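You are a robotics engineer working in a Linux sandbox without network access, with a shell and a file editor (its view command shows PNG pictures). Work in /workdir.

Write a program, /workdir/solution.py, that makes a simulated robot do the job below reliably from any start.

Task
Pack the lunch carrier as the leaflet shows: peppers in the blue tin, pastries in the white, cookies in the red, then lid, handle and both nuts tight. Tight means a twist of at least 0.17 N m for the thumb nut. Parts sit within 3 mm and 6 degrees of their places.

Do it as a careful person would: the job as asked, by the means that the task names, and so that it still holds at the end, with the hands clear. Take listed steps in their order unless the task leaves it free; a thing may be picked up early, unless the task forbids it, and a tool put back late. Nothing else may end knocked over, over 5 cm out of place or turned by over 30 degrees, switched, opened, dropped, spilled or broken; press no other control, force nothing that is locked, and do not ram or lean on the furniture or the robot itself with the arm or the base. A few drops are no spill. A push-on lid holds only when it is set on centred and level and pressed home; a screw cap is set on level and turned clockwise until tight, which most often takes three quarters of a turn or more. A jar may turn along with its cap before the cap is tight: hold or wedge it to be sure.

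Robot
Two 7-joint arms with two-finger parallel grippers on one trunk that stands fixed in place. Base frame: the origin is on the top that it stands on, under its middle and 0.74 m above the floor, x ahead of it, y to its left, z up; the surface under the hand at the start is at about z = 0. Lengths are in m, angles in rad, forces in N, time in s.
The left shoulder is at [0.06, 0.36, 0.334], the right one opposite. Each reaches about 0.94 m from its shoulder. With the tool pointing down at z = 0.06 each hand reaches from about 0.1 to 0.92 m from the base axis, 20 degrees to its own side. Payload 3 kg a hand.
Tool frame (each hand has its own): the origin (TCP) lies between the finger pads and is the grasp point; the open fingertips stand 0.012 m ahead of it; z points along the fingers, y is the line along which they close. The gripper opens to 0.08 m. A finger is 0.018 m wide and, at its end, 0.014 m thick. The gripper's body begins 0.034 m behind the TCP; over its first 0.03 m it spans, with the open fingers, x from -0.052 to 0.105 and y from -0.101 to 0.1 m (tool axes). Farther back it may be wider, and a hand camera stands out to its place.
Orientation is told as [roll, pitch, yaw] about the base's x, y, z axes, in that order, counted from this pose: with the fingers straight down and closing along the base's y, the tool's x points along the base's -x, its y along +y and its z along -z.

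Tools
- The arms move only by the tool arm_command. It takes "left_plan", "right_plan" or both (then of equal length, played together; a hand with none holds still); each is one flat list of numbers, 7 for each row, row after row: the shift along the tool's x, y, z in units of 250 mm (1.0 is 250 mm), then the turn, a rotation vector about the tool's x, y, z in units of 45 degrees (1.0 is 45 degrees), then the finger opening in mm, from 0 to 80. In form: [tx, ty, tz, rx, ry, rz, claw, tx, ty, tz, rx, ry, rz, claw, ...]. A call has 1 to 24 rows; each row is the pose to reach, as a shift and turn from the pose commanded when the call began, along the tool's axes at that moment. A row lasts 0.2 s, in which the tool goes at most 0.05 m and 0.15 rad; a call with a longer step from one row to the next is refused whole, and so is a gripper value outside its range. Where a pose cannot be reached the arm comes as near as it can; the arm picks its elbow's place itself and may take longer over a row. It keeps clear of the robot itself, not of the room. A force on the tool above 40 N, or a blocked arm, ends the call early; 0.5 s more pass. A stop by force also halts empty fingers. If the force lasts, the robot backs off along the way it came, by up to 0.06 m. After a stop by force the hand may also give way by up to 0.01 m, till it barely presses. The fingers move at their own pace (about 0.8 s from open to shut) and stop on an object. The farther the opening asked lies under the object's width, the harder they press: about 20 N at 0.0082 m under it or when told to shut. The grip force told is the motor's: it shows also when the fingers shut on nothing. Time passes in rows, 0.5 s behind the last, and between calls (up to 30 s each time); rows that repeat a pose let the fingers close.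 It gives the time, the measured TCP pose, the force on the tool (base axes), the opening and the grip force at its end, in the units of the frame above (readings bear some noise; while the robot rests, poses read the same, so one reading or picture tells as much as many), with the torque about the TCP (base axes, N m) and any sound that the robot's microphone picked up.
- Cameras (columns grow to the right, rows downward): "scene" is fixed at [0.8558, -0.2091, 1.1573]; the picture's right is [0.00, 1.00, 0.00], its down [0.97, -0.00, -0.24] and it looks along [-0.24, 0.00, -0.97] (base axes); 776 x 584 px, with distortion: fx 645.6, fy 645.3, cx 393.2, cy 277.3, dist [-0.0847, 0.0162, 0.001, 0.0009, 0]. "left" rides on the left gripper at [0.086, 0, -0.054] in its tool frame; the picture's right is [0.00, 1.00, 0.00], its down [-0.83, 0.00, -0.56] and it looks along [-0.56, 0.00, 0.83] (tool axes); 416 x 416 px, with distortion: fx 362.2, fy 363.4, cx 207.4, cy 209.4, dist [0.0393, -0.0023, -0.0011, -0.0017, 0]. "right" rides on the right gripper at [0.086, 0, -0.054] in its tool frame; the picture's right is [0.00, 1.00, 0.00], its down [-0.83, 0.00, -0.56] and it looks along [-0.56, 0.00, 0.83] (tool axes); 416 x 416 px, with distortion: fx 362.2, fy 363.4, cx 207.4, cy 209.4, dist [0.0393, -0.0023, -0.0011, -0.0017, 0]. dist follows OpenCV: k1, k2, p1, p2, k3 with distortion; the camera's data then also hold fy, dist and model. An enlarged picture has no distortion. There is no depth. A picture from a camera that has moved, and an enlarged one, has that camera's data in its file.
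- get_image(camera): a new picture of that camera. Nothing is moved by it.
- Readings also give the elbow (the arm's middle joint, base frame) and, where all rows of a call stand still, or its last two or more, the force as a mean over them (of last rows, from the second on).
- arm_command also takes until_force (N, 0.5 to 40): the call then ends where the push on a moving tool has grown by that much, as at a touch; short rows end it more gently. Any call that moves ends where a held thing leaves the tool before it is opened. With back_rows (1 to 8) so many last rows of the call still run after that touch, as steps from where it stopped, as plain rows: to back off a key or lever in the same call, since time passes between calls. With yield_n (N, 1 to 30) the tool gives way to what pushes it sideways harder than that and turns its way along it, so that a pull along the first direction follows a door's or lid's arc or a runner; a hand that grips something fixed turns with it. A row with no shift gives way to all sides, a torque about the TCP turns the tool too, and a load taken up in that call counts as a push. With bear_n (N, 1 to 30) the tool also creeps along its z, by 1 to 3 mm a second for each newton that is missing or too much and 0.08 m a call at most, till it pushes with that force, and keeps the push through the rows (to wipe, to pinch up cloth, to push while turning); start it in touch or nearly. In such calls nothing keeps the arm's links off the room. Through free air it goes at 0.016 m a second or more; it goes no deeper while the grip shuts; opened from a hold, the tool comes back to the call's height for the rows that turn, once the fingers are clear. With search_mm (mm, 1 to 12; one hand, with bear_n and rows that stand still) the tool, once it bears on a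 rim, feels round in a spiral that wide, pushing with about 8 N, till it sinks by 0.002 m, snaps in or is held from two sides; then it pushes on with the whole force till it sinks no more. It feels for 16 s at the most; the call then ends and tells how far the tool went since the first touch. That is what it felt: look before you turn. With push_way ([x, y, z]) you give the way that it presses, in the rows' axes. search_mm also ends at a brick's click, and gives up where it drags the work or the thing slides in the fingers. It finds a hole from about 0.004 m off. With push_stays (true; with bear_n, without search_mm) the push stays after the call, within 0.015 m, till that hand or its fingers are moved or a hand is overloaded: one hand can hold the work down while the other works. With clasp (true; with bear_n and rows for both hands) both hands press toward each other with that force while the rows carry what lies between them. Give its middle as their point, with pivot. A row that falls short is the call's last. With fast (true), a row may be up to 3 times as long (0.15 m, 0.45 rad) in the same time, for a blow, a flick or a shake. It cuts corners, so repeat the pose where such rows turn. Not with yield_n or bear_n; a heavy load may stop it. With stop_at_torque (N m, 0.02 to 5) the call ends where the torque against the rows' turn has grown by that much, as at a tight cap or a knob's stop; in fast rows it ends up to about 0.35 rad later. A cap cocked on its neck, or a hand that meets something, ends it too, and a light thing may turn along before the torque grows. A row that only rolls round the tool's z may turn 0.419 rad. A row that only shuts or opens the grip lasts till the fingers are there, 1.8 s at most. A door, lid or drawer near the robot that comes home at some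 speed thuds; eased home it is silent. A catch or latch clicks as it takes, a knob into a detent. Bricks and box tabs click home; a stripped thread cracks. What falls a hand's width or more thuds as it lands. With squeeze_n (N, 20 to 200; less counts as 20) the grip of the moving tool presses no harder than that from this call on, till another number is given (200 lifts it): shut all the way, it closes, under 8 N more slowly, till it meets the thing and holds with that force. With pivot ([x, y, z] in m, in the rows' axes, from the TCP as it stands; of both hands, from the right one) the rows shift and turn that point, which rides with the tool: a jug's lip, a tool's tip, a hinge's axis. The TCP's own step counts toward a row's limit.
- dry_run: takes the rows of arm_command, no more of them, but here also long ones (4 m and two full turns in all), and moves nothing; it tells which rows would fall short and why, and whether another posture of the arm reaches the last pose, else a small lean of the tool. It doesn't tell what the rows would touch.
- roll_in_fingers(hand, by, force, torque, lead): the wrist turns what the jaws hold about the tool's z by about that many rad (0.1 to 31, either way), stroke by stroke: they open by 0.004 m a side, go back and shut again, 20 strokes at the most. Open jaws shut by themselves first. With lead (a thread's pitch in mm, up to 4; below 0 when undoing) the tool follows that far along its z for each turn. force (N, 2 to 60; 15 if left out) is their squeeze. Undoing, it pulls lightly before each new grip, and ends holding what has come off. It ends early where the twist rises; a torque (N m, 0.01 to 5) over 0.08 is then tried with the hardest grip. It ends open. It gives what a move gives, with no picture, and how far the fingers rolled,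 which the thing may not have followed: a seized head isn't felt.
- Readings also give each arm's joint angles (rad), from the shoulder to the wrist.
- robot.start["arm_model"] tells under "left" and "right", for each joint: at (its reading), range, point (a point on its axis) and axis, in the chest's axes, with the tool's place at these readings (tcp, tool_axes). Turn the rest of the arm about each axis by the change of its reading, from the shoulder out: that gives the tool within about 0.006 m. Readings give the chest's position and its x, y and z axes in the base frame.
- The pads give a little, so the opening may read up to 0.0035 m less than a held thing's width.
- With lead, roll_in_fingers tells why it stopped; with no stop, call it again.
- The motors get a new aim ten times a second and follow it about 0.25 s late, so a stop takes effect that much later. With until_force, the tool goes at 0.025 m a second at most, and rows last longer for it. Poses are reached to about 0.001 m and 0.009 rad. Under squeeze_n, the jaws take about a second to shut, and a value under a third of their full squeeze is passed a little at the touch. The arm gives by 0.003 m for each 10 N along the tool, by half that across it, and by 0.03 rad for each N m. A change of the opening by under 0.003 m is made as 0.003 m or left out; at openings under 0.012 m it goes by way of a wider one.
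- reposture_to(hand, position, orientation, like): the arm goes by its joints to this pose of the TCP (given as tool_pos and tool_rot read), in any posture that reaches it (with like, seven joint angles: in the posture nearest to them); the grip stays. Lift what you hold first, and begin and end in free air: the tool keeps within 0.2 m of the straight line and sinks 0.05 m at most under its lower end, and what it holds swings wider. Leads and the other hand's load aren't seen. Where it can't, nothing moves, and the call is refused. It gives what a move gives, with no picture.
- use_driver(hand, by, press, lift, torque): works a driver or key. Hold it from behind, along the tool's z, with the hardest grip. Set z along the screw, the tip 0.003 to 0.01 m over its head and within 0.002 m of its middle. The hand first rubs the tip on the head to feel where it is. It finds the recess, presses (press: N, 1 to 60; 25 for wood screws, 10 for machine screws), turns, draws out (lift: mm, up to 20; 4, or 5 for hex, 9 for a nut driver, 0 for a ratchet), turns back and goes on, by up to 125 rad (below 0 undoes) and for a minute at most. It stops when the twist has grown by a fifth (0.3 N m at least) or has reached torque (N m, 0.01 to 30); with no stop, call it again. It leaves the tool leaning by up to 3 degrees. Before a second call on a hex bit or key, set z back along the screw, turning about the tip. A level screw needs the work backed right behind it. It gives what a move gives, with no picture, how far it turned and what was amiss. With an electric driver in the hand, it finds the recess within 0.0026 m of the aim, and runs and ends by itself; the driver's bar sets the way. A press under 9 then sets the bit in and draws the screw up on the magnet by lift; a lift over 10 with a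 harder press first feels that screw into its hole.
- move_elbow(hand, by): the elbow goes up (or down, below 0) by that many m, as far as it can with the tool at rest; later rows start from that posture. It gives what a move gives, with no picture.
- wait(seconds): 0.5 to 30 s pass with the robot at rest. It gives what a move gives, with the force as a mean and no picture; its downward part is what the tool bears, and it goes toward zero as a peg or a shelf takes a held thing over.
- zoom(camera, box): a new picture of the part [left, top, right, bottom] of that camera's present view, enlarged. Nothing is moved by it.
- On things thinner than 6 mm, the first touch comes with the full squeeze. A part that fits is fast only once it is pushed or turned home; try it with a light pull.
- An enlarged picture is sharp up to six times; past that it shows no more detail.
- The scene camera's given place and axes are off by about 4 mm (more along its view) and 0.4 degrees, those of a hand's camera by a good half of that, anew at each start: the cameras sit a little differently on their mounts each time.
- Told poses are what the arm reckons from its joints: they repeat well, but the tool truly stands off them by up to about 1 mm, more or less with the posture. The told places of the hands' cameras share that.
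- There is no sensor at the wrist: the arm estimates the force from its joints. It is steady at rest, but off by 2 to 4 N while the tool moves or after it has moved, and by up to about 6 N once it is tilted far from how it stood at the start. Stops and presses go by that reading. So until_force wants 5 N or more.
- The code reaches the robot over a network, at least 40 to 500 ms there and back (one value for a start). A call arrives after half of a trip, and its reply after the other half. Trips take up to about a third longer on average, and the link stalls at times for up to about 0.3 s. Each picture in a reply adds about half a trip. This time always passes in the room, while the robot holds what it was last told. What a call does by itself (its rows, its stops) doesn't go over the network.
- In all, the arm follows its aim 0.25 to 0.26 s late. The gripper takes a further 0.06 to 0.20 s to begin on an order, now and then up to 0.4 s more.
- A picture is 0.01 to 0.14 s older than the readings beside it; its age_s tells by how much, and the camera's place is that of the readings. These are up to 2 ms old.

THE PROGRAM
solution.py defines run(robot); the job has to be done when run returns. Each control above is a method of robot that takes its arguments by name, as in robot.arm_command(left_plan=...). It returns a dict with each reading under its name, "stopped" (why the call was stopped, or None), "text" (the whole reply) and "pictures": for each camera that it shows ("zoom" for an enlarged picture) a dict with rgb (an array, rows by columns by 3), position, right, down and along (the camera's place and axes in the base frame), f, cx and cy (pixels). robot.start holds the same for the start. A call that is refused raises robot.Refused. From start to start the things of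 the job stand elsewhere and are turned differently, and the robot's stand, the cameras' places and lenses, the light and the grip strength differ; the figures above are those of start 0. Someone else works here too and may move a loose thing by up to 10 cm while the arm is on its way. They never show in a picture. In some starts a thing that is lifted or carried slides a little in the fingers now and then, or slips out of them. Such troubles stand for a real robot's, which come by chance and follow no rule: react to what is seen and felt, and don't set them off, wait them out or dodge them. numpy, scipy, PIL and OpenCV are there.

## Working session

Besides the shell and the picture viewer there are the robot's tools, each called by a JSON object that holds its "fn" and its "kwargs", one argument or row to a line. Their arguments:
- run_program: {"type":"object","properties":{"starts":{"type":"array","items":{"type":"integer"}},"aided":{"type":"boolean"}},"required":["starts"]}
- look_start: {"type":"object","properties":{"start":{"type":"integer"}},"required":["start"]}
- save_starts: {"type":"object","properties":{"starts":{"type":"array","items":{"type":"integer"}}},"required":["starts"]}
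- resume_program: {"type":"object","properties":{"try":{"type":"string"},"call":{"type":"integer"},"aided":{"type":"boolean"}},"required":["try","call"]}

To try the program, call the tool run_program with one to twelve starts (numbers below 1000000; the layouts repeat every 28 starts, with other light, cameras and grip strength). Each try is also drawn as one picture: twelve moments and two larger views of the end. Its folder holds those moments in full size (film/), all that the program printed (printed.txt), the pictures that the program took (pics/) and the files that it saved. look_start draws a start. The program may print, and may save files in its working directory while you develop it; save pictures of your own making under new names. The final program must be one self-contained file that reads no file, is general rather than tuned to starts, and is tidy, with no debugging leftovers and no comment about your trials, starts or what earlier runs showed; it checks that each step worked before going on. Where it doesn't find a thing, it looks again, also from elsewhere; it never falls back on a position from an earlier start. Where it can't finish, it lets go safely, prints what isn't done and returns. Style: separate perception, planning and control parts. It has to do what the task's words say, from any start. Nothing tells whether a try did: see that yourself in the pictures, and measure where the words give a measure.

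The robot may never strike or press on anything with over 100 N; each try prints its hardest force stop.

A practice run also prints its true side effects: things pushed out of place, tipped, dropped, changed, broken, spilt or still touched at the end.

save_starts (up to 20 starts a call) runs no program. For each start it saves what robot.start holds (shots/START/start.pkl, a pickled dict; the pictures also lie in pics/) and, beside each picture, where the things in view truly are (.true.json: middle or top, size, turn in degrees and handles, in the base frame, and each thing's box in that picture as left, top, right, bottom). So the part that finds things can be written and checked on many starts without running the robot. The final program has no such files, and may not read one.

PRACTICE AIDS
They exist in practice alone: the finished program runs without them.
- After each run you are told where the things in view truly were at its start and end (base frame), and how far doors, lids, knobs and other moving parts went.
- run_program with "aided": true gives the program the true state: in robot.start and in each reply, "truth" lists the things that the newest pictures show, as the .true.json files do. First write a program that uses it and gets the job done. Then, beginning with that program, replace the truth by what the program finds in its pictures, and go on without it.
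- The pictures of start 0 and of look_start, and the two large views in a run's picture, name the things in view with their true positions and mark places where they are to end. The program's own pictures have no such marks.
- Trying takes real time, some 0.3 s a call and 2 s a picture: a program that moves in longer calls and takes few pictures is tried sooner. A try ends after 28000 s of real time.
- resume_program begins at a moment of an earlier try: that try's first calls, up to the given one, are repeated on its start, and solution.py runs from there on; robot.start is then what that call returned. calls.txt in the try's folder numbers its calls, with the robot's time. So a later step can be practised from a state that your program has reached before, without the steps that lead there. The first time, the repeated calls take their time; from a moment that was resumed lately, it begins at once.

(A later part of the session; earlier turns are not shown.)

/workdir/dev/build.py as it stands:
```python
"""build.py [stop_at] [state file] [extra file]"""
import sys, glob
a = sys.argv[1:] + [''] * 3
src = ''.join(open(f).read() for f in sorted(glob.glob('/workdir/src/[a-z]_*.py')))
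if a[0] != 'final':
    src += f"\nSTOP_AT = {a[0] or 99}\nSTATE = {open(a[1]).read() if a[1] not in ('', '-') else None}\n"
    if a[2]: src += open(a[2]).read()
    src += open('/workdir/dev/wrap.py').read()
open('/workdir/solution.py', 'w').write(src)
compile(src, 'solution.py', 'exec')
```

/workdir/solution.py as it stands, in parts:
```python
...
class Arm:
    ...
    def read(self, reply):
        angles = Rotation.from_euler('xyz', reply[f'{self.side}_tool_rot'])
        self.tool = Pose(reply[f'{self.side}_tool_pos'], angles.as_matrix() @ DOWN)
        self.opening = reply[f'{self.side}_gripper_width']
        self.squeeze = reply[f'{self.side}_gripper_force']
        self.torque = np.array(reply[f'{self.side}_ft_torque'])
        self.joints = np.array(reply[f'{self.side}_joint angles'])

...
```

```bash
cd /workdir; cat src/d_plan.py
```

```text
# ======================================================================================================
# Planning: routes and viewpoints
# ======================================================================================================

ROW_SHIFT, ROW_TURN, ROW_ROLL = 0.045, 0.135, 0.4  # the most that a row may do
HEADROOM = 15 * MM
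SECOND_CHOICE = 8.0  # the charge, comparable to seconds, for using the arm that is less well placed


def attitude(heading, lean=0.0):
    """Tool axes for a hand whose camera faces along the heading; a positive lean swings the camera up."""
    return turn(Z, heading) @ turn(Y, lean) @ DOWN


def heading_of(tool):
    return Pose(R=tool.R @ DOWN).yaw


def eye_pose(target, distance, heading, slant):
    """The tool pose from which the camera looks at the target, by `slant` off the vertical."""
    axes = attitude(heading, CAMERA_TILT - slant)
    return Pose(target - distance * axes @ CAMERA.R[:, 2] - axes @ CAMERA_AT, axes)


class Terrain:
    """The height of whatever stands on the table, with each thing widened by a margin."""
    LOW, HIGH = REACH_LOW - 0.15, REACH_HIGH + 0.15

    def __init__(self, bodies, margin):
        self.step = np.clip(margin / 3, 0.7 * MM, 4 * MM)
        self.heights = np.zeros(((self.HIGH - self.LOW) / self.step).astype(int), np.float32)
        for body in bodies:
            for solid in body.shape.solids:
                self.add(solid, body.pose, margin)

    def cells(self, points):
        return np.clip(((points[:, :2] - self.LOW) / self.step).round().astype(int), 0, np.array(self.heights.shape) - 1)

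    def add(self, solid, pose, margin):
        points = pose(solid.points)
        first, last = self.cells(np.array([points.min(0) - margin, points.max(0) + margin]))
        window = np.s_[first[0]:last[0] + 1, first[1]:last[1] + 1]
        places = np.stack(np.mgrid[window], -1) * self.step + self.LOW - pose.p[:2]
        normals = solid.planes[:, :3] @ pose.R.T
        slack = margin * np.hypot(normals[:, 0], normals[:, 1]) - solid.planes[:, 3] - places @ normals[:, :2].T
        upper = normals[:, 2] > -1e-4
        top = (slack[..., upper] / np.maximum(normals[upper, 2], 1e-4)).min(-1)
        covered = top >= (slack[..., ~upper] / normals[~upper, 2]).max(-1)
        if solid.floor is not None:
            top[np.linalg.norm(places, axis=-1) < TIN_INSIDE * MM - margin] = solid.floor * MM
        self.heights[window] = np.maximum(self.heights[window], np.where(covered, top + pose.p[2], 0))

    def gap(self, points):
        """How far the points may sink before one of them touches; below zero, how far they must rise."""
        return float((points[:, 2] - self.heights[tuple(self.cells(points).T)]).min())

    def cost(self, points):
        """A charge for points that come near, where their place is known only roughly."""
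        gap = self.gap(points)
        return np.inf if gap < 0 else max(0.0, 10 - gap / (3 * MM))


def duration(start, goal):
    """About how many seconds an arm takes from one posture to another."""
    return 0.2 * max(np.linalg.norm(goal.tool.p - start.tool.p) / ROW_SHIFT, abs(goal.joints[6] - start.joints[6]) / ROW_TURN)


def straight(start, *goals, pace=1.0):
    """Rows along straight lines through the goals."""
    route = []
    for goal in goals:
        distance, angle = start.gap(goal)
        count = int(max(distance / ROW_SHIFT, angle / ROW_TURN) / pace) + 1
        route += [start.toward(goal, (k + 1) / count) for k in range(count)]
        start = goal
    return route


def sweep(start, goal, swing, count):
    """Poses from the start to the goal, with the heading swung by the given angle on the way."""
    unswung = goal.turned(turn(Z, -swing))
    return [start.toward(unswung, share).turned(turn(Z, swing * share)) for share in np.linspace(0, 1, count + 1)]


def transit(start, goal, swing, terrain, hull):
    """Rows from the start to the goal that take the points `hull(pose)` over the terrain, and no higher."""
    distance, angle = start.gap(goal.turned(turn(Z, -swing)))
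    poses = sweep(start, goal, swing, int(max(distance / 0.02, (angle + abs(swing)) / 0.12)) + 1)
    needed = np.array([pose.p[2] + max(0, HEADROOM - terrain.gap(hull(pose))) for pose in poses])
    needed = np.maximum(needed, np.maximum(np.r_[needed[1:], 0], np.r_[0, needed[:-1]]) - 5 * MM)
    apart = np.abs(np.arange(len(poses))[:, None] - np.arange(len(poses)))
    needed = (needed - apart * 0.025).max(1)
    heights = np.minimum(np.maximum.accumulate(needed), np.maximum.accumulate(needed[::-1])[::-1])
    raised = [Pose((*pose.p[:2], height), pose.R) for pose, height in zip(poses, heights)]
    route, fine = [start], straight(start, *raised, goal, pace=0.2)
    for pose, following in zip(fine, fine[1:]):
        distance, angle = route[-1].gap(following)
        if distance > ROW_SHIFT or angle > ROW_TURN:
            route.append(pose)
    return route[1:] + [goal]


def viewpoints(arms, bodies, target, distance, slant, headings, offsets=(0,)):
    """Poses that look at a target from some offsets of one of the headings (in degrees), and the arm to take them.

    The easiest series is chosen, and begins at its nearer end. The first arm is preferred.
    """
    terrain, options = Terrain(bodies, 15 * MM), []
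    for arm, heading in itertools.product(arms, headings):
        postures = [arm.posture(eye_pose(target, distance, (heading + offset) * DEG, slant * DEG)) for offset in offsets]
        cost = SECOND_CHOICE * arms.index(arm)
        cost += sum(posture.strain + terrain.cost(arm.hull(posture.tool)) for posture in postures)
        for series in (postures, postures[::-1]):
            way = sum(map(duration, [arm.posture(arm.tool)] + series, series))
            options.append((cost + way, arm, [posture.tool for posture in series]))
    return min(options, key=lambda option: option[0])[1:]


# ======================================================================================================
# Planning: the places on the carrier, and grips
# ======================================================================================================

SEATS = {'blue tin': 4.3, 'white tin': 54.2, 'red tin': 92.2, 'lid': 122.0, 'handle': 148.0, 'nut': 151.8}
THREAD_START, PITCH = 158.0, 1.0
QUADRANTS = [(22.7, 22.7), (-22.7, -22.7), (-22.7, 22.7), (22.7, -22.7)]
FILLINGS = {  # each tin's food, and the places in it
    'blue tin': ('pepper', QUADRANTS),
    'white tin': ('pastry', [(27.7, 0), (-27.7, 0)]),
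    'red tin': ('cookie', QUADRANTS),
}
FOODS = [food for food, _ in FILLINGS.values()]
HEADINGS = np.arange(0, 360, 15) * DEG
FOOD_YAWS = np.array([0, -10, 10, -20, 20, -30, 30]) * DEG
NUT_YAWS = np.array([0, 180, -25, 25, 155, 205]) * DEG
STROKE = 110 * DEG  # how far the fingers can turn a nut beside the handle


@dataclass
class Place:
    """Where a part belongs, in millimetres over the frame or over the topmost tin, and its possible yaws there."""
    kind: str
    spot: tuple
    yaws: tuple
    on_tin: bool = False

    def base(self, table):
        return table.top if self.on_tin else table.frame

    def poses(self, table):
        return [self.base(table).pose @ Pose(np.array(self.spot) * MM, turn(Z, yaw)) for yaw in self.yaws]

    def height(self, table):
        return self.poses(table)[0].p[2]

    def entry(self, table):
        """The height of the part's base at which it meets the rods, or the lid its tin."""
        if self.kind == 'lid':
            return self.height(table) + TIN_FOOT * MM
        return (ROD_TOP - TIN_HEIGHT.get(self.kind, LUG_BOTTOM) + LUG_BOTTOM) * MM

    def nearest(self, table, pose):
        return min(self.poses(table), key=lambda target: target.gap(pose)[1])

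    def error(self, table, body):
        """How far a body is from this place, and by what angle."""
        target = self.nearest(table, body.pose)
        angle = body.pose.tilt if body.shape.round else target.gap(body.pose)[1]
        return np.linalg.norm(target(body.shape.centre) - body.centre), angle


def leaflet_order():
    """All places, in the order in which the leaflet fills them.

    A food's x points to the middle of its tin. A nut's place is where it stops on its rod before it is turned.
    """
    both_ways, places = (0, np.pi), []
    for tin, (food, spots) in FILLINGS.items():
        places.append(Place(tin, (0, 0, SEATS[tin]), both_ways))
        places += [Place(food, (x, y, TIN_FLOOR), bearing((-x, -y)) + FOOD_YAWS, on_tin=True) for x, y in spots]
    places.append(Place('lid', (0, 0, SEATS['lid'] - SEATS['red tin']), HEADINGS, on_tin=True))
    places.append(Place('handle', (0, 0, SEATS['handle']), both_ways))
    return places + [Place('nut', (side * ROD_X, 0, THREAD_START), NUT_YAWS) for side in SIDES]


@dataclass
class Hold:
    """How a part is held, in millimetres and degrees."""
    width: float
    claw: float  # the opening to ask for; food is soft or brittle, and is barely squeezed
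    height: float  # of the TCP over the part's base
    inset: float = 0.0  # of the TCP toward the tin's middle, so that the fingertips clear its wall
    lean: float = 0.0  # of the hand toward the tin's middle, so that it clears the rods


HOLDS = {
    'pepper': Hold(39, 35, 33, 6.2, 13), 'pastry': Hold(50, 47, 21, 7, 6), 'cookie': Hold(40, 36, 16.5, 6, 6),
    'nut': Hold(24.6, 0, 15.5), 'lid': Hold(25.4, 0, 28.5), 'handle': Hold(15.5, 0, 36.2),
    **{name: Hold(8, 0, height - 5) for name, height in TIN_HEIGHT.items()},
}
FOOD_DROP = 24 * MM  # the most that food may fall into its place, where the fingers can't follow it down


@dataclass
class Grip:
    """The tool's pose in a part's frame, the part's width there, and how much less this grip is liked."""
    pose: Pose
    width: float
    cost: float = 0.0
    play: float = 13 * MM

    @property
    def wide(self):
        """The opening on the way to the part."""
        return min(self.width + self.play, 80 * MM)

    @property
    def slack(self):
        """The opening that just lets go of the part."""
        return self.width + 2.7 * MM


def usual_grips(kind):
    """The grips by which a part is put into the carrier; for round parts, those at one heading."""
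    hold = HOLDS[kind]
    point, width = Z * hold.height * MM, hold.width * MM
    if kind in TIN_HEIGHT:
        wall = (TIN_INSIDE + TIN_OUTSIDE) / 2 * MM * Y
        return [Grip(Pose(point + side * wall + Z * abs(lean) / 16 * MM, attitude(heading, lean * DEG)), width, abs(lean) / 3)
                for lean in (0, -16, 16, -30, 30) for side in SIDES for heading in (0, np.pi)]
    if kind == 'handle':
        return [Grip(Pose(point, turn(X, roll * DEG) @ attitude(heading)), width, abs(roll) / 8)
                for roll in (0, -12, 12, -24, 24) for heading in (0, np.pi)]
    if kind in FOODS:
        point, lean = point + X * hold.inset * MM, hold.lean * DEG
        return [Grip(Pose(point, attitude(heading, sign * lean)), width, flipped + cramped, play * MM)
                for heading, sign, flipped in ((0, 1, 0), (np.pi, -1, 2)) for play, cramped in ((13, 0), (4, 9))]
    return [Grip(Pose(point, DOWN), width)]


def righting_grips(body, offsets=((0, 0), (3, 3), (6, 7))):
    """Grips that close along the level axis about which a fallen part must turn to stand.

    The offsets move the grip toward the part's top and away from the table.
    """
    height, width = (24, 72) if body.kind == 'handle' else (HOLDS[body.kind].height * 0.73, HOLDS[body.kind].width)
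    up = body.pose.R.T @ Z
    away = turn(Z, np.sign(up[1]) * np.pi / 2 if body.kind == 'handle' else bearing(up))
    leans = np.arange(0, body.pose.tilt + 2 * DEG, 4 * DEG)
    return [Grip(Pose(away @ (raised, 0, height + along) * MM, away @ turn(Y, lean) @ turn(Z, flip) @ DOWN),
                 width * MM, raised / 4)
            for lean, flip, (along, raised) in itertools.product(leans, (0, np.pi), offsets)]


def cramped_grips(body):
    """Slanted, shallow and narrow variants of the plain grips, good enough to move a part out of a tight corner."""
    if body.fallen:
        plain = sorted(righting_grips(body, [(2, 3.5)]), key=lambda grip: (body.pose.R @ grip.pose.R)[2, 2])[:2]
    elif body.kind in TIN_HEIGHT:
        plain = [Grip(Pose(R=turn(Z, angle * DEG)) @ grip.pose, grip.width, abs(angle) / 30)
                 for grip in usual_grips(body.kind)[:4] for angle in (0, -45, 45)]
    else:
        hold = HOLDS[body.kind]
        plain = [Grip(Pose(Z * hold.height * MM, attitude(heading)), hold.width * MM)
                 for heading in (0, np.pi)[:1 if body.shape.round else 2]]
    variants = itertools.product(plain, (0, -16, 16, -32, 32), (0, -4, 4), (0, 3, 5.8), (13, 5))
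    return [Grip(grip.pose @ Pose(np.array([aside, 0, -back]) * MM, turn(Y, lean * DEG)), grip.width,
                 grip.cost + abs(lean) / 16 + abs(aside) / 4 + back + (13 - play) / 4, play * MM)
            for grip, lean, aside, back, play in variants]


class Room:
    """Judges how much room the hand has among some bodies when it comes straight down."""
    MARGINS, COSTS, CLEARANCE = (7 * MM, 4 * MM, 2 * MM), (0.0, 1.5, 5.0), 1.2 * MM

    def __init__(self, bodies):
        self.terrains = [Terrain(bodies, margin) for margin in self.MARGINS]
        self.rough = Terrain(bodies, 12 * MM)

    def cost(self, points):
        """Nothing for ample room, more for less, and infinity where the points don't fit."""
        fits = (cost for cost, terrain in zip(self.COSTS, self.terrains) if terrain.gap(points) > self.CLEARANCE)
        return next(fits, np.inf)

    def effort(self, arm, posture, swings=()):
        """The charge for the arm's links and joints as it comes down to a posture, and swings the hand there."""
        passed = [posture.tool.raised(0.09), *(posture.tool.spun(swing) for swing in swings)]
        return self.rough.cost(posture.skin) + max(posture.strain, *(arm.posture(tool).strain for tool in passed))

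    def rise(self, points):
        """How far the points must rise to fit."""
        return max(0.0, self.CLEARANCE - self.terrains[-1].gap(points))


@dataclass
class Transfer:
    """One way to move a part: with which arm and grip, from where, and to where."""
    arm: object
    grip: Grip
    origin: Pose
    target: Pose

    @property
    def pick(self):
        return self.origin @ self.grip.pose

    @property
    def release(self):
        return self.target @ self.grip.pose


def transfers(arms, body, grips, targets, others, drop=0.0, swings=()):
    """The ways to bring a body to a target, or to at most `drop` over it, that leave room for the hand. Best first.

    At the target, the hand must be able to turn by the swings.
    """
    room, own = Room(others), Room([body])
    origins = [body.pose.spun(angle) for angle in HEADINGS] if body.shape.round and not body.fallen else [body.pose]

    def picks(arm, grip):
        now = arm.posture(arm.tool)
        for origin in origins:
            tool = origin @ grip.pose
            hand = tool(hand_skin(grip.wide))
            cost = SECOND_CHOICE * arms.index(arm) + grip.cost + room.cost(hand) + own.cost(hand)
            if cost < np.inf:
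                posture = arm.posture(tool)
                yield cost + room.effort(arm, posture) + duration(now, posture), origin, posture

    def releases(arm, grip):
        for number, target in enumerate(targets):
            tool = target @ grip.pose
            hand = tool(hand_skin(grip.slack if drop else grip.wide))
            rise = room.rise(hand)
            if rise <= drop:
                posture = arm.posture(tool.raised(rise))
                cost = room.cost(hand + Z * (rise + 1e-4)) + rise / (4 * MM) + (0.4 * number if drop else 0)
                yield cost + room.effort(arm, posture, swings), target, posture

    def possible(options):
        return [option for option in options if option[0] < np.inf]

    starts = [(arm, grip, possible(picks(arm, grip))) for arm in arms for grip in grips]
    starts = sorted((start for start in starts if start[2]), key=lambda start: min(option[0] for option in start[2]))
    whole = ((arm, grip, firsts, possible(releases(arm, grip))) for arm, grip, firsts in starts)
    ways = [(first + second + duration(start, end), Transfer(arm, grip, origin, target))
            for arm, grip, firsts, seconds in itertools.islice((entry for entry in whole if entry[3]), 24)
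            for (first, origin, start), (second, target, end) in itertools.product(firsts, seconds)]
    return [way for _, way in sorted(ways, key=lambda entry: entry[0])]


def handiest(arms, body, poses, others):
    """Of some poses in which a fallen part might be laid down, those from which it can best be stood up."""
    room = Room(others)
    grips = [grip for grip in righting_grips(body)
             if (poses[0] @ grip.pose)(hand_skin(grip.wide))[:, 2].min() > (MAT_TOP + 2) * MM]
    grips = sorted(grips, key=lambda grip: grip.pose.R[2, 2])[:10]

    def cost(arm, pose, grip):
        tool = pose @ grip.pose
        hand = grip.cost + room.cost(tool(hand_skin(grip.wide)))
        return hand + room.effort(arm, arm.posture(tool)) if hand < np.inf else hand

    costs = np.array([min(cost(arm, pose, grip) for arm in arms for grip in grips) for pose in poses])
    return [pose for pose, cost in zip(poses, costs) if cost < costs.min() + 3]


def release_pose(arm, target, carrier):
    """The tool pose at which to let go of food: as deep as the opened fingers fit, if need be a little off the wall."""
    terrain, options = Terrain(carrier, 1.5 * MM), []
    for inward in (0, 0.6 * MM, 1.2 * MM):
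        tool = arm.bringing(target @ Pose(X * inward))
        rise = max(0, -terrain.gap(tool(hand_skin(arm.transfer.grip.slack)))) + Room.CLEARANCE
        options.append((rise + 4 * inward, tool.raised(rise)))
    return min(options, key=lambda option: option[0])[1]


def free_spots(table, body, radius):
    """Points on the mats where the body would have nothing within the radius.

    Those come first that are roomy, far from tall things, and near the body.
    """
    spots = np.vstack([mat.pose(corners(*(np.linspace(-reach, reach, 7) for reach in
                                          (mat.shape.solids[0].points.max(0)[:2] - radius) / MM), (MAT_TOP,)))
                       for mat in table.mats])
    skins = np.vstack([other.skin[::5] for other in table.bodies(but=body) if other not in table.mats])
    room, off_tall, off_body = (np.linalg.norm(spots[:, None, :2] - points[:, :2], axis=2).min(1)
                                for points in (skins, skins[skins[:, 2] > 0.1], body.centre[None]))
    merit = np.minimum(room, radius + 60 * MM) + 0.3 * np.minimum(off_tall, 0.18) - 0.12 * np.abs(off_body - 0.1)
    return [spots[k] for k in np.argsort(-merit) if room[k] > radius + 15 * MM]
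```

```bash
cd /workdir; python3 dev/build.py 99 && python3 -c "import ast;ast.parse(open('solution.py').read())" && cat dev/wrap.py && cat dev/mocks.sh && timeout 500 bash dev/mocks.sh 99 2 7 2>&1 | tail -30
```

```text
# ---------------------------------------------------------------- development wrapper
import base64, pickle, time, sys, traceback
np.set_printoptions(precision=2, suppress=True, linewidth=200)
CALLS, CLOCK, SHOT, LAST = [0], [0.0], [0], []
def fmt(b): return f"{b.kind} p={np.round(b.pose.p*1000,2)} yaw={b.pose.yaw/DEG:.1f} tilt={b.pose.tilt/DEG:.1f} q={b.quality:.2f}"
LOG, TRUTH, JOINTS = open('log.txt', 'w'), open('truth.txt', 'w'), open('joints.txt', 'w')
def log(*a): print(f'[{CALLS[0]:4d} {CLOCK[0]:6.1f}]', *a, file=LOG, flush=True)
def say(*a): log(*a); print(f'[{CALLS[0]} {CLOCK[0]:.0f}]', *a)
def draw(view, bodies, scenery=(), k=2):
    im = cv2.resize(np.ascontiguousarray(view.rgb[:, :, ::-1]), None, fx=k, fy=k, interpolation=cv2.INTER_CUBIC)
    for b in bodies:
        P, N = contours(view, b, blinds_of([o for o in (*bodies, *scenery) if o is not b]))
        for u in (view.project(P) if len(P) else ()):
            cv2.circle(im, tuple(np.round(((u + 0.5) * k - 0.5) * 16).astype(int)), 14, (0, 255, 0), -1, cv2.LINE_AA, 4)
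    return im
class Spy:
    def __init__(self, robot, start): self._r, self.start, self.Refused = robot, start, robot.Refused
    def __getattr__(self, name):
        def call(**kw):
            r = getattr(self._r, name)(**kw)
            CALLS[0] += 1; CLOCK[0] = r.get('time_s', CLOCK[0])
            if name in ('get_image', 'zoom') and r.get('truth'):
                print(CALLS[0], kw.get('camera'), repr([(t['name'], t.get('centre'), t.get('yaw'), t.get('tilt'), t.get('foot_top_z'), {k: v for k, v in t.items() if k not in ('name', 'centre', 'yaw', 'tilt', 'foot_top_z', 'size', 'box')}) for t in r['truth']]), file=TRUTH, flush=True)
            if 'left_joint angles' in r: print(CALLS[0], r['left_joint angles'], r['right_joint angles'], file=JOINTS, flush=True)
            if name == 'dry_run':
                if 'fall short' in r['text']: log('   dry', list(kw), r['text'][:160].replace('\n', ' '))
            elif name == 'move_elbow': log('    elbow', kw['hand'], np.array(r[kw['hand'] + '_joint angles']), r['stopped'] or '', [l for l in r['text'].splitlines() if 'leant' in l] or '')
            elif name not in ('get_image', 'zoom'):
                sides = LAST[:] = [s for s in ('left', 'right') if f'{s}_plan' in kw or kw.get('hand') == s] or LAST
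                extra = [l for l in r['text'].splitlines() if not l.startswith(('left_', 'right_', 'chest', 'time')) and 'joints allow' not in l]
                log('   ', name[:3], {k: len(v) // 7 if 'plan' in k else v for k, v in kw.items()},
                    *[f"{s[0]} {np.array(r[s + '_tool_pos']) * 1000} h{r[s + '_tool_rot'][2] / DEG:.1f} F{np.array(r[s + '_ft_force'])} Tz{r[s + '_ft_torque'][2]} w{r[s + '_gripper_width'] * 1000:.1f}/{r[s + '_gripper_force']}" for s in sides],
                    (r['stopped'] or '')[-110:], ' '.join(extra)[:200] if not r['stopped'] or len(extra) > 1 else '')
            return r
        return call
def plain(b): return (b.kind, b.pose.p.tolist(), b.pose.R.tolist())
def unplain(t): return Body(t[0], Pose(t[1], t[2]))
def plainview(v):
    return dict(png=cv2.imencode('.png', np.ascontiguousarray(v.rgb))[1], told=(v.told.p, v.told.R), mount=(v.mount.p, v.mount.R), focal=v.focal, middle=v.middle, lens=v.lens,
                blinds=[((FINGER + HAND).index(s), p.p, p.R, m) for s, p, m in v.blinds])
def shown(caller, before, bodies, views, scenery, extra='', **dump):
    SHOT[0] += 1
    log(f' fit{SHOT[0]:03d}', caller, '|', ' | '.join(f'{fmt(b)} d={(b.centre - a.centre) / MM} r={turn_vector(b.pose.R @ a.pose.R.T) / DEG}' for a, b in zip(before, bodies)),
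        'slips', [np.round(v.slip / MM, 1).tolist() for v in views], extra)
    cv2.imwrite(f'fit{SHOT[0]:03d}_{caller}.jpg', np.hstack([cv2.resize(draw(v, bodies, scenery), (832, 832)) for v in views]), [cv2.IMWRITE_JPEG_QUALITY, 88])
    pickle.dump(dict(dump, bodies=[plain(b) for b in before], after=[plain(b) for b in bodies], views=[plainview(v) for v in views], scenery=[plain(b) for b in scenery]), open(f'fit{SHOT[0]:03d}_{caller}.pkl', 'wb'))
_fit_well, _refit = fit_well, refit
def fit_well(bodies, views, beliefs, reach=4 * MM, scenery=(), calibrate=False):
    before, t = [b.at(b.pose) for b in bodies], time.process_time()
    _fit_well(bodies, views, beliefs, reach, scenery, calibrate)
    extra = f'paint {paint_match(bodies[0], views, scenery):.2f} cpu {time.process_time() - t:.1f}' + (f' mount {views[0].mount.p / MM} {turn_vector(views[0].mount.R) / DEG}' if calibrate else '')
    shown(sys._getframe(1).f_code.co_name, before, bodies, views, scenery, extra, beliefs=beliefs, reach=reach)
def refit(body, views, mats, scenery=(), reach=6 * MM):
    out = _refit(body, views, mats, scenery, reach)
    if sys._getframe(1).f_code.co_name == 'pick': shown('pick', [body], [out], views, scenery, mats=mats and [plain(b) for b in mats])
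    return out
def traced(cls, name, describe=lambda *a: ''):
    inner = getattr(cls, name)
    def outer(self, *a, **k):
        log(name, *[x.kind if hasattr(x, 'kind') else x.side if hasattr(x, 'side') else '' for x in a])
        t = time.process_time()
        try: out = inner(self, *a, **k)
        except Mishap as m:
            if not getattr(m, 'told', 0): log('MISHAP in', name, m); m.told = 1
            raise
        text = describe(self, out, *a)
        if text: log(name, '->', text, f'cpu {time.process_time() - t:.1f}')
        return out
    setattr(cls, name, outer)
def way_text(self, w, *a):
    if not w: return 'none'
    return f'{w.arm.side} pick {w.pick.p / MM} h{heading_of(w.pick) / DEG:.0f} lean {angle_between(w.pick.R[:, 2], -Z) / DEG:.0f} release {w.release.p / MM} h{heading_of(w.release) / DEG:.0f} lean {angle_between(w.release.R[:, 2], -Z) / DEG:.0f} gripcost {w.grip.cost}'
traced(Crew, 'choose', way_text)
traced(Crew, 'survey', lambda self, out: '\n' + '\n'.join(fmt(b) for b in self.table.bodies()))
traced(Crew, 'inspect', lambda self, out, body: fmt(body))
traced(Crew, 'pick', lambda self, out, *a: str(out))
traced(Crew, 'set_down')
traced(Crew, 'gauge', lambda self, out, arm, *a: f'load in tool {arm.load.pose.p / MM} nominal {arm.transfer.grip.pose.inverse().p / MM} rot {turn_vector(arm.load.pose.R @ arm.transfer.grip.pose.R) / DEG}')
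traced(Packer, 'confirm', lambda self, out, place, *a: f'rel {place.base(self.table).pose.inverse()(self.table.carrier[-1].pose.p) / MM} want {place.spot} error {place.error(self.table, self.table.carrier[-1])[0] / MM:.1f} mm {place.error(self.table, self.table.carrier[-1])[1] / DEG:.1f} deg')
for _n in ('fetch', 'rearrange', 'fill', 'stack', 'tighten', 'screw', 'take_stock', 'retire'):
    if hasattr(Packer, _n): traced(Packer, _n)
_play = play
def play(routes, **options):
    plans = {arm: arm.plan(route[:ROWS_PER_CALL]) for arm, route in routes.items()}
    ends = {arm: ([p for p in route[:ROWS_PER_CALL] if isinstance(p, Pose)] or [None])[-1] for arm, route in routes.items()}
    stopped = _play(routes, **options)
    for arm, end in ends.items():
        if end and not stopped and not arm.is_at(end, 4 * MM, 2 * DEG):
            log('STALL', arm.side, 'want', end.p / MM, f'h{heading_of(end) / DEG:.0f}', 'gap', arm.tool.gap(end)[0] / MM, arm.tool.gap(end)[1] / DEG, arm.joints, arm.other.joints,
                arm.robot.dry_run(**{f'{arm.side}_plan': np.ravel(arm.plan(straight(arm.aim, end)[:24])).tolist()})['text'][:400])
    return stopped
traced(Arm, 'twist', lambda self, out, *a: f'{out:.2f}')
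def checkpoint(self):
    st = self.left.robot.start
    state = dict(calls=CALLS[0], shot=SHOT[0], table={k: [plain(b) for b in getattr(self.table, k)] for k in ('fixtures', 'loose', 'carrier')},
                 arms={a.side: (a.mount.p.tolist(), a.mount.R.tolist(), float(a.claw)) for a in self.arms},
                 start={'chest position': list(st['chest position']), 'arm_model': st['arm_model'],
                        'lens': {s: {k: st['pictures'][s][k] for k in ('f', 'cx', 'cy')} for s in ('left', 'right')}})
    open(f'state{INDEX[0]:02d}.txt', 'w').write(repr(dict(state, index=INDEX[0])))
_persist, _steps, INDEX = Packer.persist, Packer.steps, [0]
def persist(self, name, step):
    if not self.table.carrier:
        try: self.take_stock()
        except Mishap as m: log('first survey failed', m)
    INDEX[0] += 1
    if self.table.carrier and not any(a.load for a in self.arms): checkpoint(self)
    log('=====', INDEX[0], name)
    if INDEX[0] >= STOP_AT: raise SystemExit
    done = _persist(self, name, step)
    log('done' if done else 'FAILED', name)
    return done
Packer.persist = persist
_run = run
def run(robot):
    start = dict(robot.start)
    if STATE:
        if 'left_joint angles' not in start: start = dict(robot.wait(seconds=0.5)); STATE['calls'] += 1
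        CALLS[0], SHOT[0] = STATE['calls'], STATE['shot']
        start.update({k: v for k, v in STATE['start'].items() if k != 'lens'})
        start['pictures'] = {s: dict(v, rgb=np.zeros((416, 416, 3))) for s, v in STATE['start']['lens'].items()}
        def steps(self):
            for k, v in STATE['table'].items(): setattr(self.table, k, [unplain(t) for t in v])
            for a in self.arms:
                p, R, a.claw = STATE['arms'][a.side]; a.mount = Pose(p, R)
            INDEX[0] = STATE.get('index', len(self.table.carrier)) - 1
            return _steps(self)[INDEX[0]:]
        Packer.steps = steps
    try: _run(Spy(robot, start))
    except SystemExit: say('stopped as asked')
    except Exception: log(traceback.format_exc()); print(traceback.format_exc()[-300:])
    say('end')
#!/bin/bash
# mocks.sh stop starts...
export OMP_NUM_THREADS=1 OPENBLAS_NUM_THREADS=1
stop=$1; shift
printf '%s\n' "$@" | xargs -P 2 -I{} sh -c "timeout 250 python3 /workdir/dev/mock.py {} $stop > /tmp/m{}.txt 2>&1"
for s in "$@"; do echo "-- $s: $(grep -c '] rearrange' /tmp/mock/$s/log.txt) rearr, $(grep -c ' dry ' /tmp/mock/$s/log.txt) dry"; grep -v "is packed" /tmp/m$s.txt | head -12 | cut -c1-200; done
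-- 2: 3 rearr, 0 dry
[530 689] end
start 2 cpu 68 {'elbow': 7.0, 'hinge': 0.474, 'link': 0.051, 'hand': 1.0, 'repost': 1.0}
-- 7: 0 rearr, 0 dry
[463 593] end
start 7 cpu 35 {'elbow': 4.0, 'hinge': 0.396, 'link': 0.039, 'hand': 1.0, 'repost': 0.0}
```

```bash
cd /workdir; cat src/c_find.py
```

```text
# ======================================================================================================
# Perception: finding the parts on the table
# ======================================================================================================

PAINTS = {  # ranges of hue, in degrees, and of saturation
    'blue': (195, 265, 0.2, 1), 'red': (-20, 17, 0.4, 1), 'green': (50, 110, 0.35, 1), 'baked': (17, 52, 0.48, 1),
    'brass': (26, 65, 0.33, 1), 'wood': (5, 40, 0.3, 1), 'paper': (-30, 70, 0, 0.33),
    'pale': (-90, 270, 0, 0.33), 'steel': (-90, 270, 0, 0.38),
}
PAINT_SHARE = {'green': 0.45}  # from above, little of a pepper's skin shows round its filling
CELL = 2 * MM
REACH_LOW, REACH_HIGH = np.array([0.1, -0.85]), np.array([0.85, 0.65])  # the part of the table that is searched
OVERHEAD = View({'rgb': np.zeros((700, 700, 3), np.uint8), 'position': 5 * Z, 'right': Y, 'down': X, 'along': -Z,
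                 'f': 5000, 'cx': 350, 'cy': 350})


def has_paint(colours, paint):
    low, high, dull, vivid = PAINTS[paint]
    hue, saturation, _ = cv2.split(cv2.cvtColor(colours.astype(np.float32) / 255, cv2.COLOR_RGB2HSV))
    return ((hue - low) % 360 <= high - low) & (dull <= saturation) & (saturation <= vivid)


def paint_match(body, views, scenery=()):
    """From 0 to 1, whether the body's main piece shows in its colour, and some of each smaller one does too."""
    blinds = blinds_of([body], -0.35 * MM) + blinds_of([other for other in scenery if other is not body])
    match = 1.0
    for number, solid in enumerate(body.shape.solids):
        if not solid.paint:
            continue
        points, hits = body.pose(solid.skin[::len(solid.skin) // 90 + 1]), []
        for view in views:
            if number:
                seen = points[view.sees(points)]
            else:
                inset = points + 0.07 * (body.pose(solid.middle) - points)
                seen = inset[view.sees(inset + unit(view.camera.p - inset) * (0.1 * solid.radius + MM), blinds)]
            if len(seen):
                hits += list(has_paint(sample(view.rgb, view.project(seen)[None]), solid.paint)[0])
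        share = np.mean(hits) if hits else 0.5
        match *= 0.65 + 0.35 * min(1, share / 0.08) if number else min(1, share / PAINT_SHARE.get(solid.paint, 0.7))
    return match


def edge_support(body, views, reach=3 * MM):
    """The share of the body's contour that has an edge near it."""
    strengths = [np.zeros(1)]
    for view in views:
        points, normals = contours(view, body)
        if len(points):
            span = max(2.0, reach * view.scale(body.centre))
            offsets, peaks = edge_peaks(view, view.project(points), normals, span)
            strengths.append((peaks * np.exp(-0.5 * (offsets / span) ** 2)).max(1))
    return np.concatenate(strengths).mean()


class Chart:
    """What some views show in level planes, on one grid."""

    def __init__(self, views):
        self.views = views
        seen = np.vstack([view.on_plane(view.size * [(0, 0), (0, 1), (1, 0), (1, 1)], 0)[:, :2] for view in views])
        low, high = np.maximum(seen.min(0), REACH_LOW), np.minimum(seen.max(0), REACH_HIGH)
        self.grid = np.stack(np.mgrid[low[0]:high[0]:CELL, low[1]:high[1]:CELL], -1)
        self.layers = {}

    def layer(self, z):
        """Each cell's edge, as its strength and twice the angle of its normal, and its colour in each view."""
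        z = round(z / (4 * MM)) * 4 * MM
        if z not in self.layers:
            points = np.c_[self.grid.reshape(-1, 2), np.full(self.grid[..., 0].size, z)]
            edges, count, colours = 0j, 0.0, []
            for view in self.views:
                pixels = view.project(points).reshape(self.grid.shape)
                tones, free = sample(view.tones, pixels), sample(view.free_area, pixels) > 0
                slope = (cv2.Sobel(tones, -1, 0, 1) + 1j * cv2.Sobel(tones, -1, 1, 0)) / 4 / (tones[..., :1] + 50)
                square = (slope ** 2).sum(2)
                edges, count = edges + free * square / (np.abs(square) + 0.11 ** 2), count + free
                colours.append((sample(view.rgb, pixels), free))
            self.layers[z] = (edges / np.maximum(count, 1.3)).astype(np.complex64), colours
        return self.layers[z]

    def response(self, body):
        """How well the outline of a body that stands at the origin matches, for each shift of it."""
        points, normals = contours(OVERHEAD, body)
        height = np.median(points[:, 2])
        level = np.abs(points[:, 2] - height) < 18 * MM
        phases = (normals[level, 1] + 1j * normals[level, 0]) ** 2
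        weights = 1 / np.maximum((np.abs(phases[:, None] - phases) < 0.8).mean(1), 0.15)  # rare directions tell most
        cells = np.round(points[level, :2] / CELL).astype(int)
        half = np.abs(cells).max()
        kernel = np.zeros((2 * half + 1,) * 2, np.complex64)
        np.add.at(kernel, tuple((cells + half).T), phases * weights / weights.sum())
        edges = self.layer(height)[0]
        return sum(cv2.filter2D(part(edges), -1, part(kernel), borderType=cv2.BORDER_CONSTANT) for part in (np.real, np.imag))

    def painted(self, body):
        """The cells round which the body's main colour shows."""
        solid = body.shape.solids[0]
        colours = self.layer(np.median(contours(OVERHEAD, body)[0][:, 2]))[1]
        shown = np.any([has_paint(colour, solid.paint) & free for colour, free in colours], axis=0)
        return cv2.blur(shown.astype(np.float32), (int(1.5 * min(solid.radius, 0.06) / CELL),) * 2) > 0.12

    def spots(self, sketches, count):
        """The places where so many things may be that match a sketch, each with the sketches' order of merit."""
        responses = np.array([self.response(sketch) for sketch in sketches])
        best = responses.max(0)
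        peaks = np.argwhere((best == cv2.dilate(best, np.ones((15, 15)))) & (best > 0.1) & self.painted(sketches[0]))
        peaks = sorted(map(tuple, peaks), key=lambda peak: -best[peak])
        return [(np.r_[self.grid[peak], 0], np.argsort(-responses[(slice(None), *peak)]))
                for peak in peaks[:40 * count if len(sketches) > 1 else 3 * count + 2]
                if best[peak] > 0.5 * best[peaks[:count][-1]]]


def rest_height(body, mats):
    """How far the body must rise to rest on the table and the mats."""
    points = np.vstack([body.skin, body.pose(circle(body.shape.foot, 0))])
    ground = np.zeros(len(points))
    for mat in mats:
        ground[mat.distance(np.c_[points[:, :2], np.full(len(points), MAT_TOP / 2 * MM)]) < 0] = MAT_TOP * MM
    return (ground - points[:, 2]).max()


def mat_edge(body, mats):
    """The direction of a mat's edge that the body may have tipped over; None if there is no such edge."""
    for mat in mats:
        local = mat.pose.inverse()(body.centre)
        beyond = np.abs(local[:2]) - mat.shape.solids[0].points.max(0)[:2]
        if 0 < beyond.max() < body.shape.radius:
            return np.cross(Z, mat.pose.R[:, beyond.argmax()] * np.sign(local[beyond.argmax()]))
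    return None


def at_rest(body, mats):
    """The body as it would lie at its place: upright things stand flat, or tip over a mat's edge."""
    def dropped(rotation):
        trial = body.at(Pose(body.centre - rotation @ body.shape.centre, rotation))
        return trial.at(trial.pose.raised(rest_height(trial, mats)))

    if body.fallen:
        level = unit(np.cross(Z, body.pose.R[:, 2]))
        return dropped(turn(level, FALLEN_TILT.get(body.kind, np.pi / 2) - body.pose.tilt) @ body.pose.R)
    upright, edge = shortest_turn(body.pose.R[:, 2], Z) @ body.pose.R, mat_edge(body, mats)
    leans = [np.eye(3)] if edge is None else [turn(edge, angle) for angle in np.arange(0, 40, 1.5) * DEG]
    return min((dropped(lean @ upright) for lean in leans), key=lambda trial: trial.centre[2])


def refit(body, views, mats, scenery=(), reach=6 * MM):
    """The body, fitted to the views as a thing that lies on the table or, with `mats` None, as high and as tilted
    as it is. Its quality covers edges and colours."""
    for span in (reach, 2.5 * MM):
        body = body.at(body.pose) if mats is None else at_rest(body, mats)
        flat = body.pose.tilt < 0.5 * DEG and mat_edge(body, mats or ()) is None
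        sway = 0.02 if flat else min(8, 3 * MM / body.shape.radius / DEG)
        fit([body], views, [belief((20, 20, 0.05 + sway / 6), (sway, sway, 20))], span, scenery)
    body.quality *= paint_match(body, views, scenery)
    return body


def attitudes(kind):
    """The ways in which a part may lie on the table."""
    def spun(first, last, step, tipped=np.eye(3)):
        return [turn(Z, yaw * DEG) @ tipped for yaw in np.arange(first, last, step)]

    if kind in FIXTURES:
        return spun(-14, 15, 2)
    if kind == 'pepper':
        return spun(0, 1, 1) + spun(0, 360, 30, turn(Y, FALLEN_TILT[kind]))
    if kind == 'nut':
        return spun(0, 1, 1) + spun(0, 180, 20, turn(Y, FALLEN_TILT[kind]))
    if kind == 'handle':
        return spun(0, 180, 5) + spun(0, 360, 5, turn(X, FALLEN_TILT[kind]))
    return spun(0, 1, 1) if SHAPES[kind].round else spun(0, 180, 7.5)


def seeing(views, body):
    return [view for view in views if view.sees(body.skin[::25]).mean() > (0.1 if body.kind in FIXTURES else 0.5)]


def candidates(chart, kind, count, mats):
    """Fitted guesses of where things of a kind lie."""
    sketches = [Body(kind, Pose(-rotation @ SHAPES[kind].centre, rotation)) for rotation in attitudes(kind)]
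    raised = MAT_TOP / 2 * MM if mats else 0
    sketches = [sketch.at(sketch.pose.raised(rest_height(sketch, []) + raised)) for sketch in sketches]
    oblong = kind in (*FIXTURES, 'handle')
    shortlist = []
    for shift, order in chart.spots(sketches if oblong else sketches[:1], count):
        guesses = [sketches[k].at(sketches[k].pose.shifted(shift)) for k in (order[:2] if oblong else range(len(sketches)))]
        views = seeing(chart.views, guesses[0])
        if views and paint_match(guesses[0], views) > 0.25:
            for guess in guesses:
                guess.quality = edge_support(guess, views) * paint_match(guess, views)
            shortlist.append((sorted(guesses, key=lambda guess: -guess.quality)[:3], views))
    shortlist.sort(key=lambda entry: -entry[0][0].quality)
    return [max((refit(guess, views, mats) for guess in guesses), key=lambda body: body.quality)
            for guesses, views in shortlist[:count + 3]]


def overlap(a, b):
    return min(a.distance(b.centre)[0], b.distance(a.centre)[0]) < 0 or np.linalg.norm(a.centre - b.centre) < 20 * MM


def find(views, wanted, mats=(), known=()):
    """Bodies for the wanted kinds, each given with its count. Where guesses compete, the better one wins."""
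    chart, found = Chart(views), []
    guesses = [(body, count) for kind, count in wanted.items() if count for body in candidates(chart, kind, count, mats)]
    for body, count in sorted(guesses, key=lambda guess: -guess[0].quality):
        free = not any(overlap(body, other) for other in (*known, *found))
        if free and body.quality > PRESENT and sum(other.kind == body.kind for other in found) < count:
            found.append(body)
    return found


def find_leaflet(views, mats):
    """The leaflet, or None. Its foot is a straight edge that no mat accounts for; slid along that, its ends are found."""
    def merit(guess):
        clear = all(mat.distance(guess.skin).min() > 8 * MM for mat in mats)
        return clear and edge_support(guess, views) * paint_match(guess, views)

    sketches = [Body('leaflet', Pose(R=rotation)) for rotation in attitudes('leaflet')]
    guesses = [Body('leaflet', sketches[order[0]].pose.shifted(shift)) for shift, order in Chart(views).spots(sketches, 2)]
    if not any(map(merit, guesses)):
        return None
    foot = refit(max(guesses, key=merit), views, ())
    slid = [foot.at(foot.pose @ Pose(Y * shift)) for shift in np.arange(-0.3, 0.3, 4 * MM)]
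    found = refit(max(slid, key=merit), views, ())
    return found if found.quality > PRESENT else None


def find_again(views, part):
    """A part of the carrier, wherever the carrier has been moved to; None if it is not seen."""
    sketches = [part.at(Pose(Z * part.pose.p[2], rotation)) for rotation in attitudes(part.kind)]
    guesses = []
    for shift, _ in Chart(views).spots(sketches[:1], 1):
        placed = [sketch.at(sketch.pose.shifted(shift)) for sketch in sketches]
        showing = seeing(views, placed[0])
        if showing:
            guess = max(placed, key=lambda body: edge_support(body, showing))
            for reach in (6 * MM, 2.5 * MM):
                fit([guess], showing, [RESTING], reach)
            guess.quality *= paint_match(guess, showing)
            guesses.append(guess)
    return max((guess for guess in guesses if guess.quality > PRESENT), key=lambda guess: guess.quality, default=None)


def find_lodged(views, kind, place, carrier):
    """A part that has come to rest on the carrier, in or near a place, at any slant; None if there is none."""
    shape, chance = SHAPES[kind], np.random.default_rng(0)
    guesses = [Body(kind, place)]
    for spread in np.repeat((0.1, 0.3, 1.0), (60, 200, 600 if shape.radius < 0.04 else 0)):
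        rotation = turn(chance.normal(size=3) * spread * (1.0 if shape.radius < 0.04 else 0.5)) @ place.R
        shift = chance.normal(size=3) * spread * (0.025, 0.025, 0.015)
        guesses.append(Body(kind, Pose(place(shape.centre) + (*shift[:2], abs(shift[2])) - rotation @ shape.centre, rotation)))
    packed = [body for body in carrier if body.kind == kind]
    scored = [(edge_support(guess, views) * paint_match(guess, views, carrier), guess) for guess in guesses
              if not any(overlap(guess, body) for body in packed)]
    shortlist = guesses[:1] + [guess for _, guess in sorted(scored, key=lambda entry: -entry[0])[:8]]
    for guess in shortlist:
        for reach in (6 * MM, 2.5 * MM):
            fit([guess], views, [LOOSE], reach, carrier)
        guess.quality *= paint_match(guess, views, carrier)
    found = [guess for guess in shortlist if guess.quality > CERTAIN and guess.centre[2] > place(shape.centre)[2] - 5 * MM
             and not any(overlap(guess, body) for body in packed)]
    return max(found, key=lambda guess: guess.quality, default=None)


class Table:
    """What is known of the things on the table. The carrier is its frame, followed by what has been packed."""

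    def __init__(self):
        self.fixtures, self.loose, self.carrier = [], [], []

    @property
    def mats(self):
        return [body for body in self.fixtures if body.kind in MATS]

    @property
    def frame(self):
        return self.carrier[0]

    @property
    def top(self):
        """The topmost tin of the carrier, or its bare frame."""
        return [body for body in self.carrier if body is self.frame or body.kind in TIN_HEIGHT][-1]

    def bodies(self, but=None):
        return [body for body in self.fixtures + self.loose + self.carrier if body is not but]

    def lodges(self, body):
        """Whether a loose part rests on the carrier and not on the table."""
        return np.linalg.norm((body.centre - self.frame.centre)[:2]) < TIN_OUTSIDE * MM or body.centre[2] > 70 * MM

    def follow(self, part, pose):
        """Slide and turn the carrier on the table, so that one of its parts comes to the pose."""
        rotation = turn(Z, wrap(pose.yaw - part.pose.yaw, np.pi))
        change = Pose((pose.p - rotation @ part.pose.p) * (1, 1, 0), rotation)
        for body in self.carrier:
            body.pose = change @ body.pose

    def locate_fixtures(self, views):
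        """Find the mats and the leaflet, unless they are known. Returns whether all of them are."""
        if len(self.fixtures) < len(FIXTURES):
            self.fixtures = find(views, dict.fromkeys(MATS, 1))
            self.fixtures += filter(None, [find_leaflet(views, self.mats)])
        return len(self.fixtures) == len(FIXTURES)

    def locate_carrier(self, views):
        """Find the carrier. Returns whether it was found."""
        found = find_again(views, self.top if self.carrier else Body('frame', Pose()))
        if found and self.carrier:
            self.follow(self.top, found.pose)
        elif found:
            self.carrier = [found.at(found.pose.levelled(0))]
        return bool(found)

    def locate_parts(self, views):
        """Find the parts that lie on the table. Returns whether all parts are accounted for."""
        lodged = [body for body in self.loose if self.lodges(body)]
        wanted = {kind: count - sum(body.kind == kind for body in self.carrier + lodged) for kind, count in PARTS.items()}
        self.loose = lodged + find(views, wanted, self.mats, self.carrier + lodged)
        return len(self.loose) - len(lodged) == sum(wanted.values())
```

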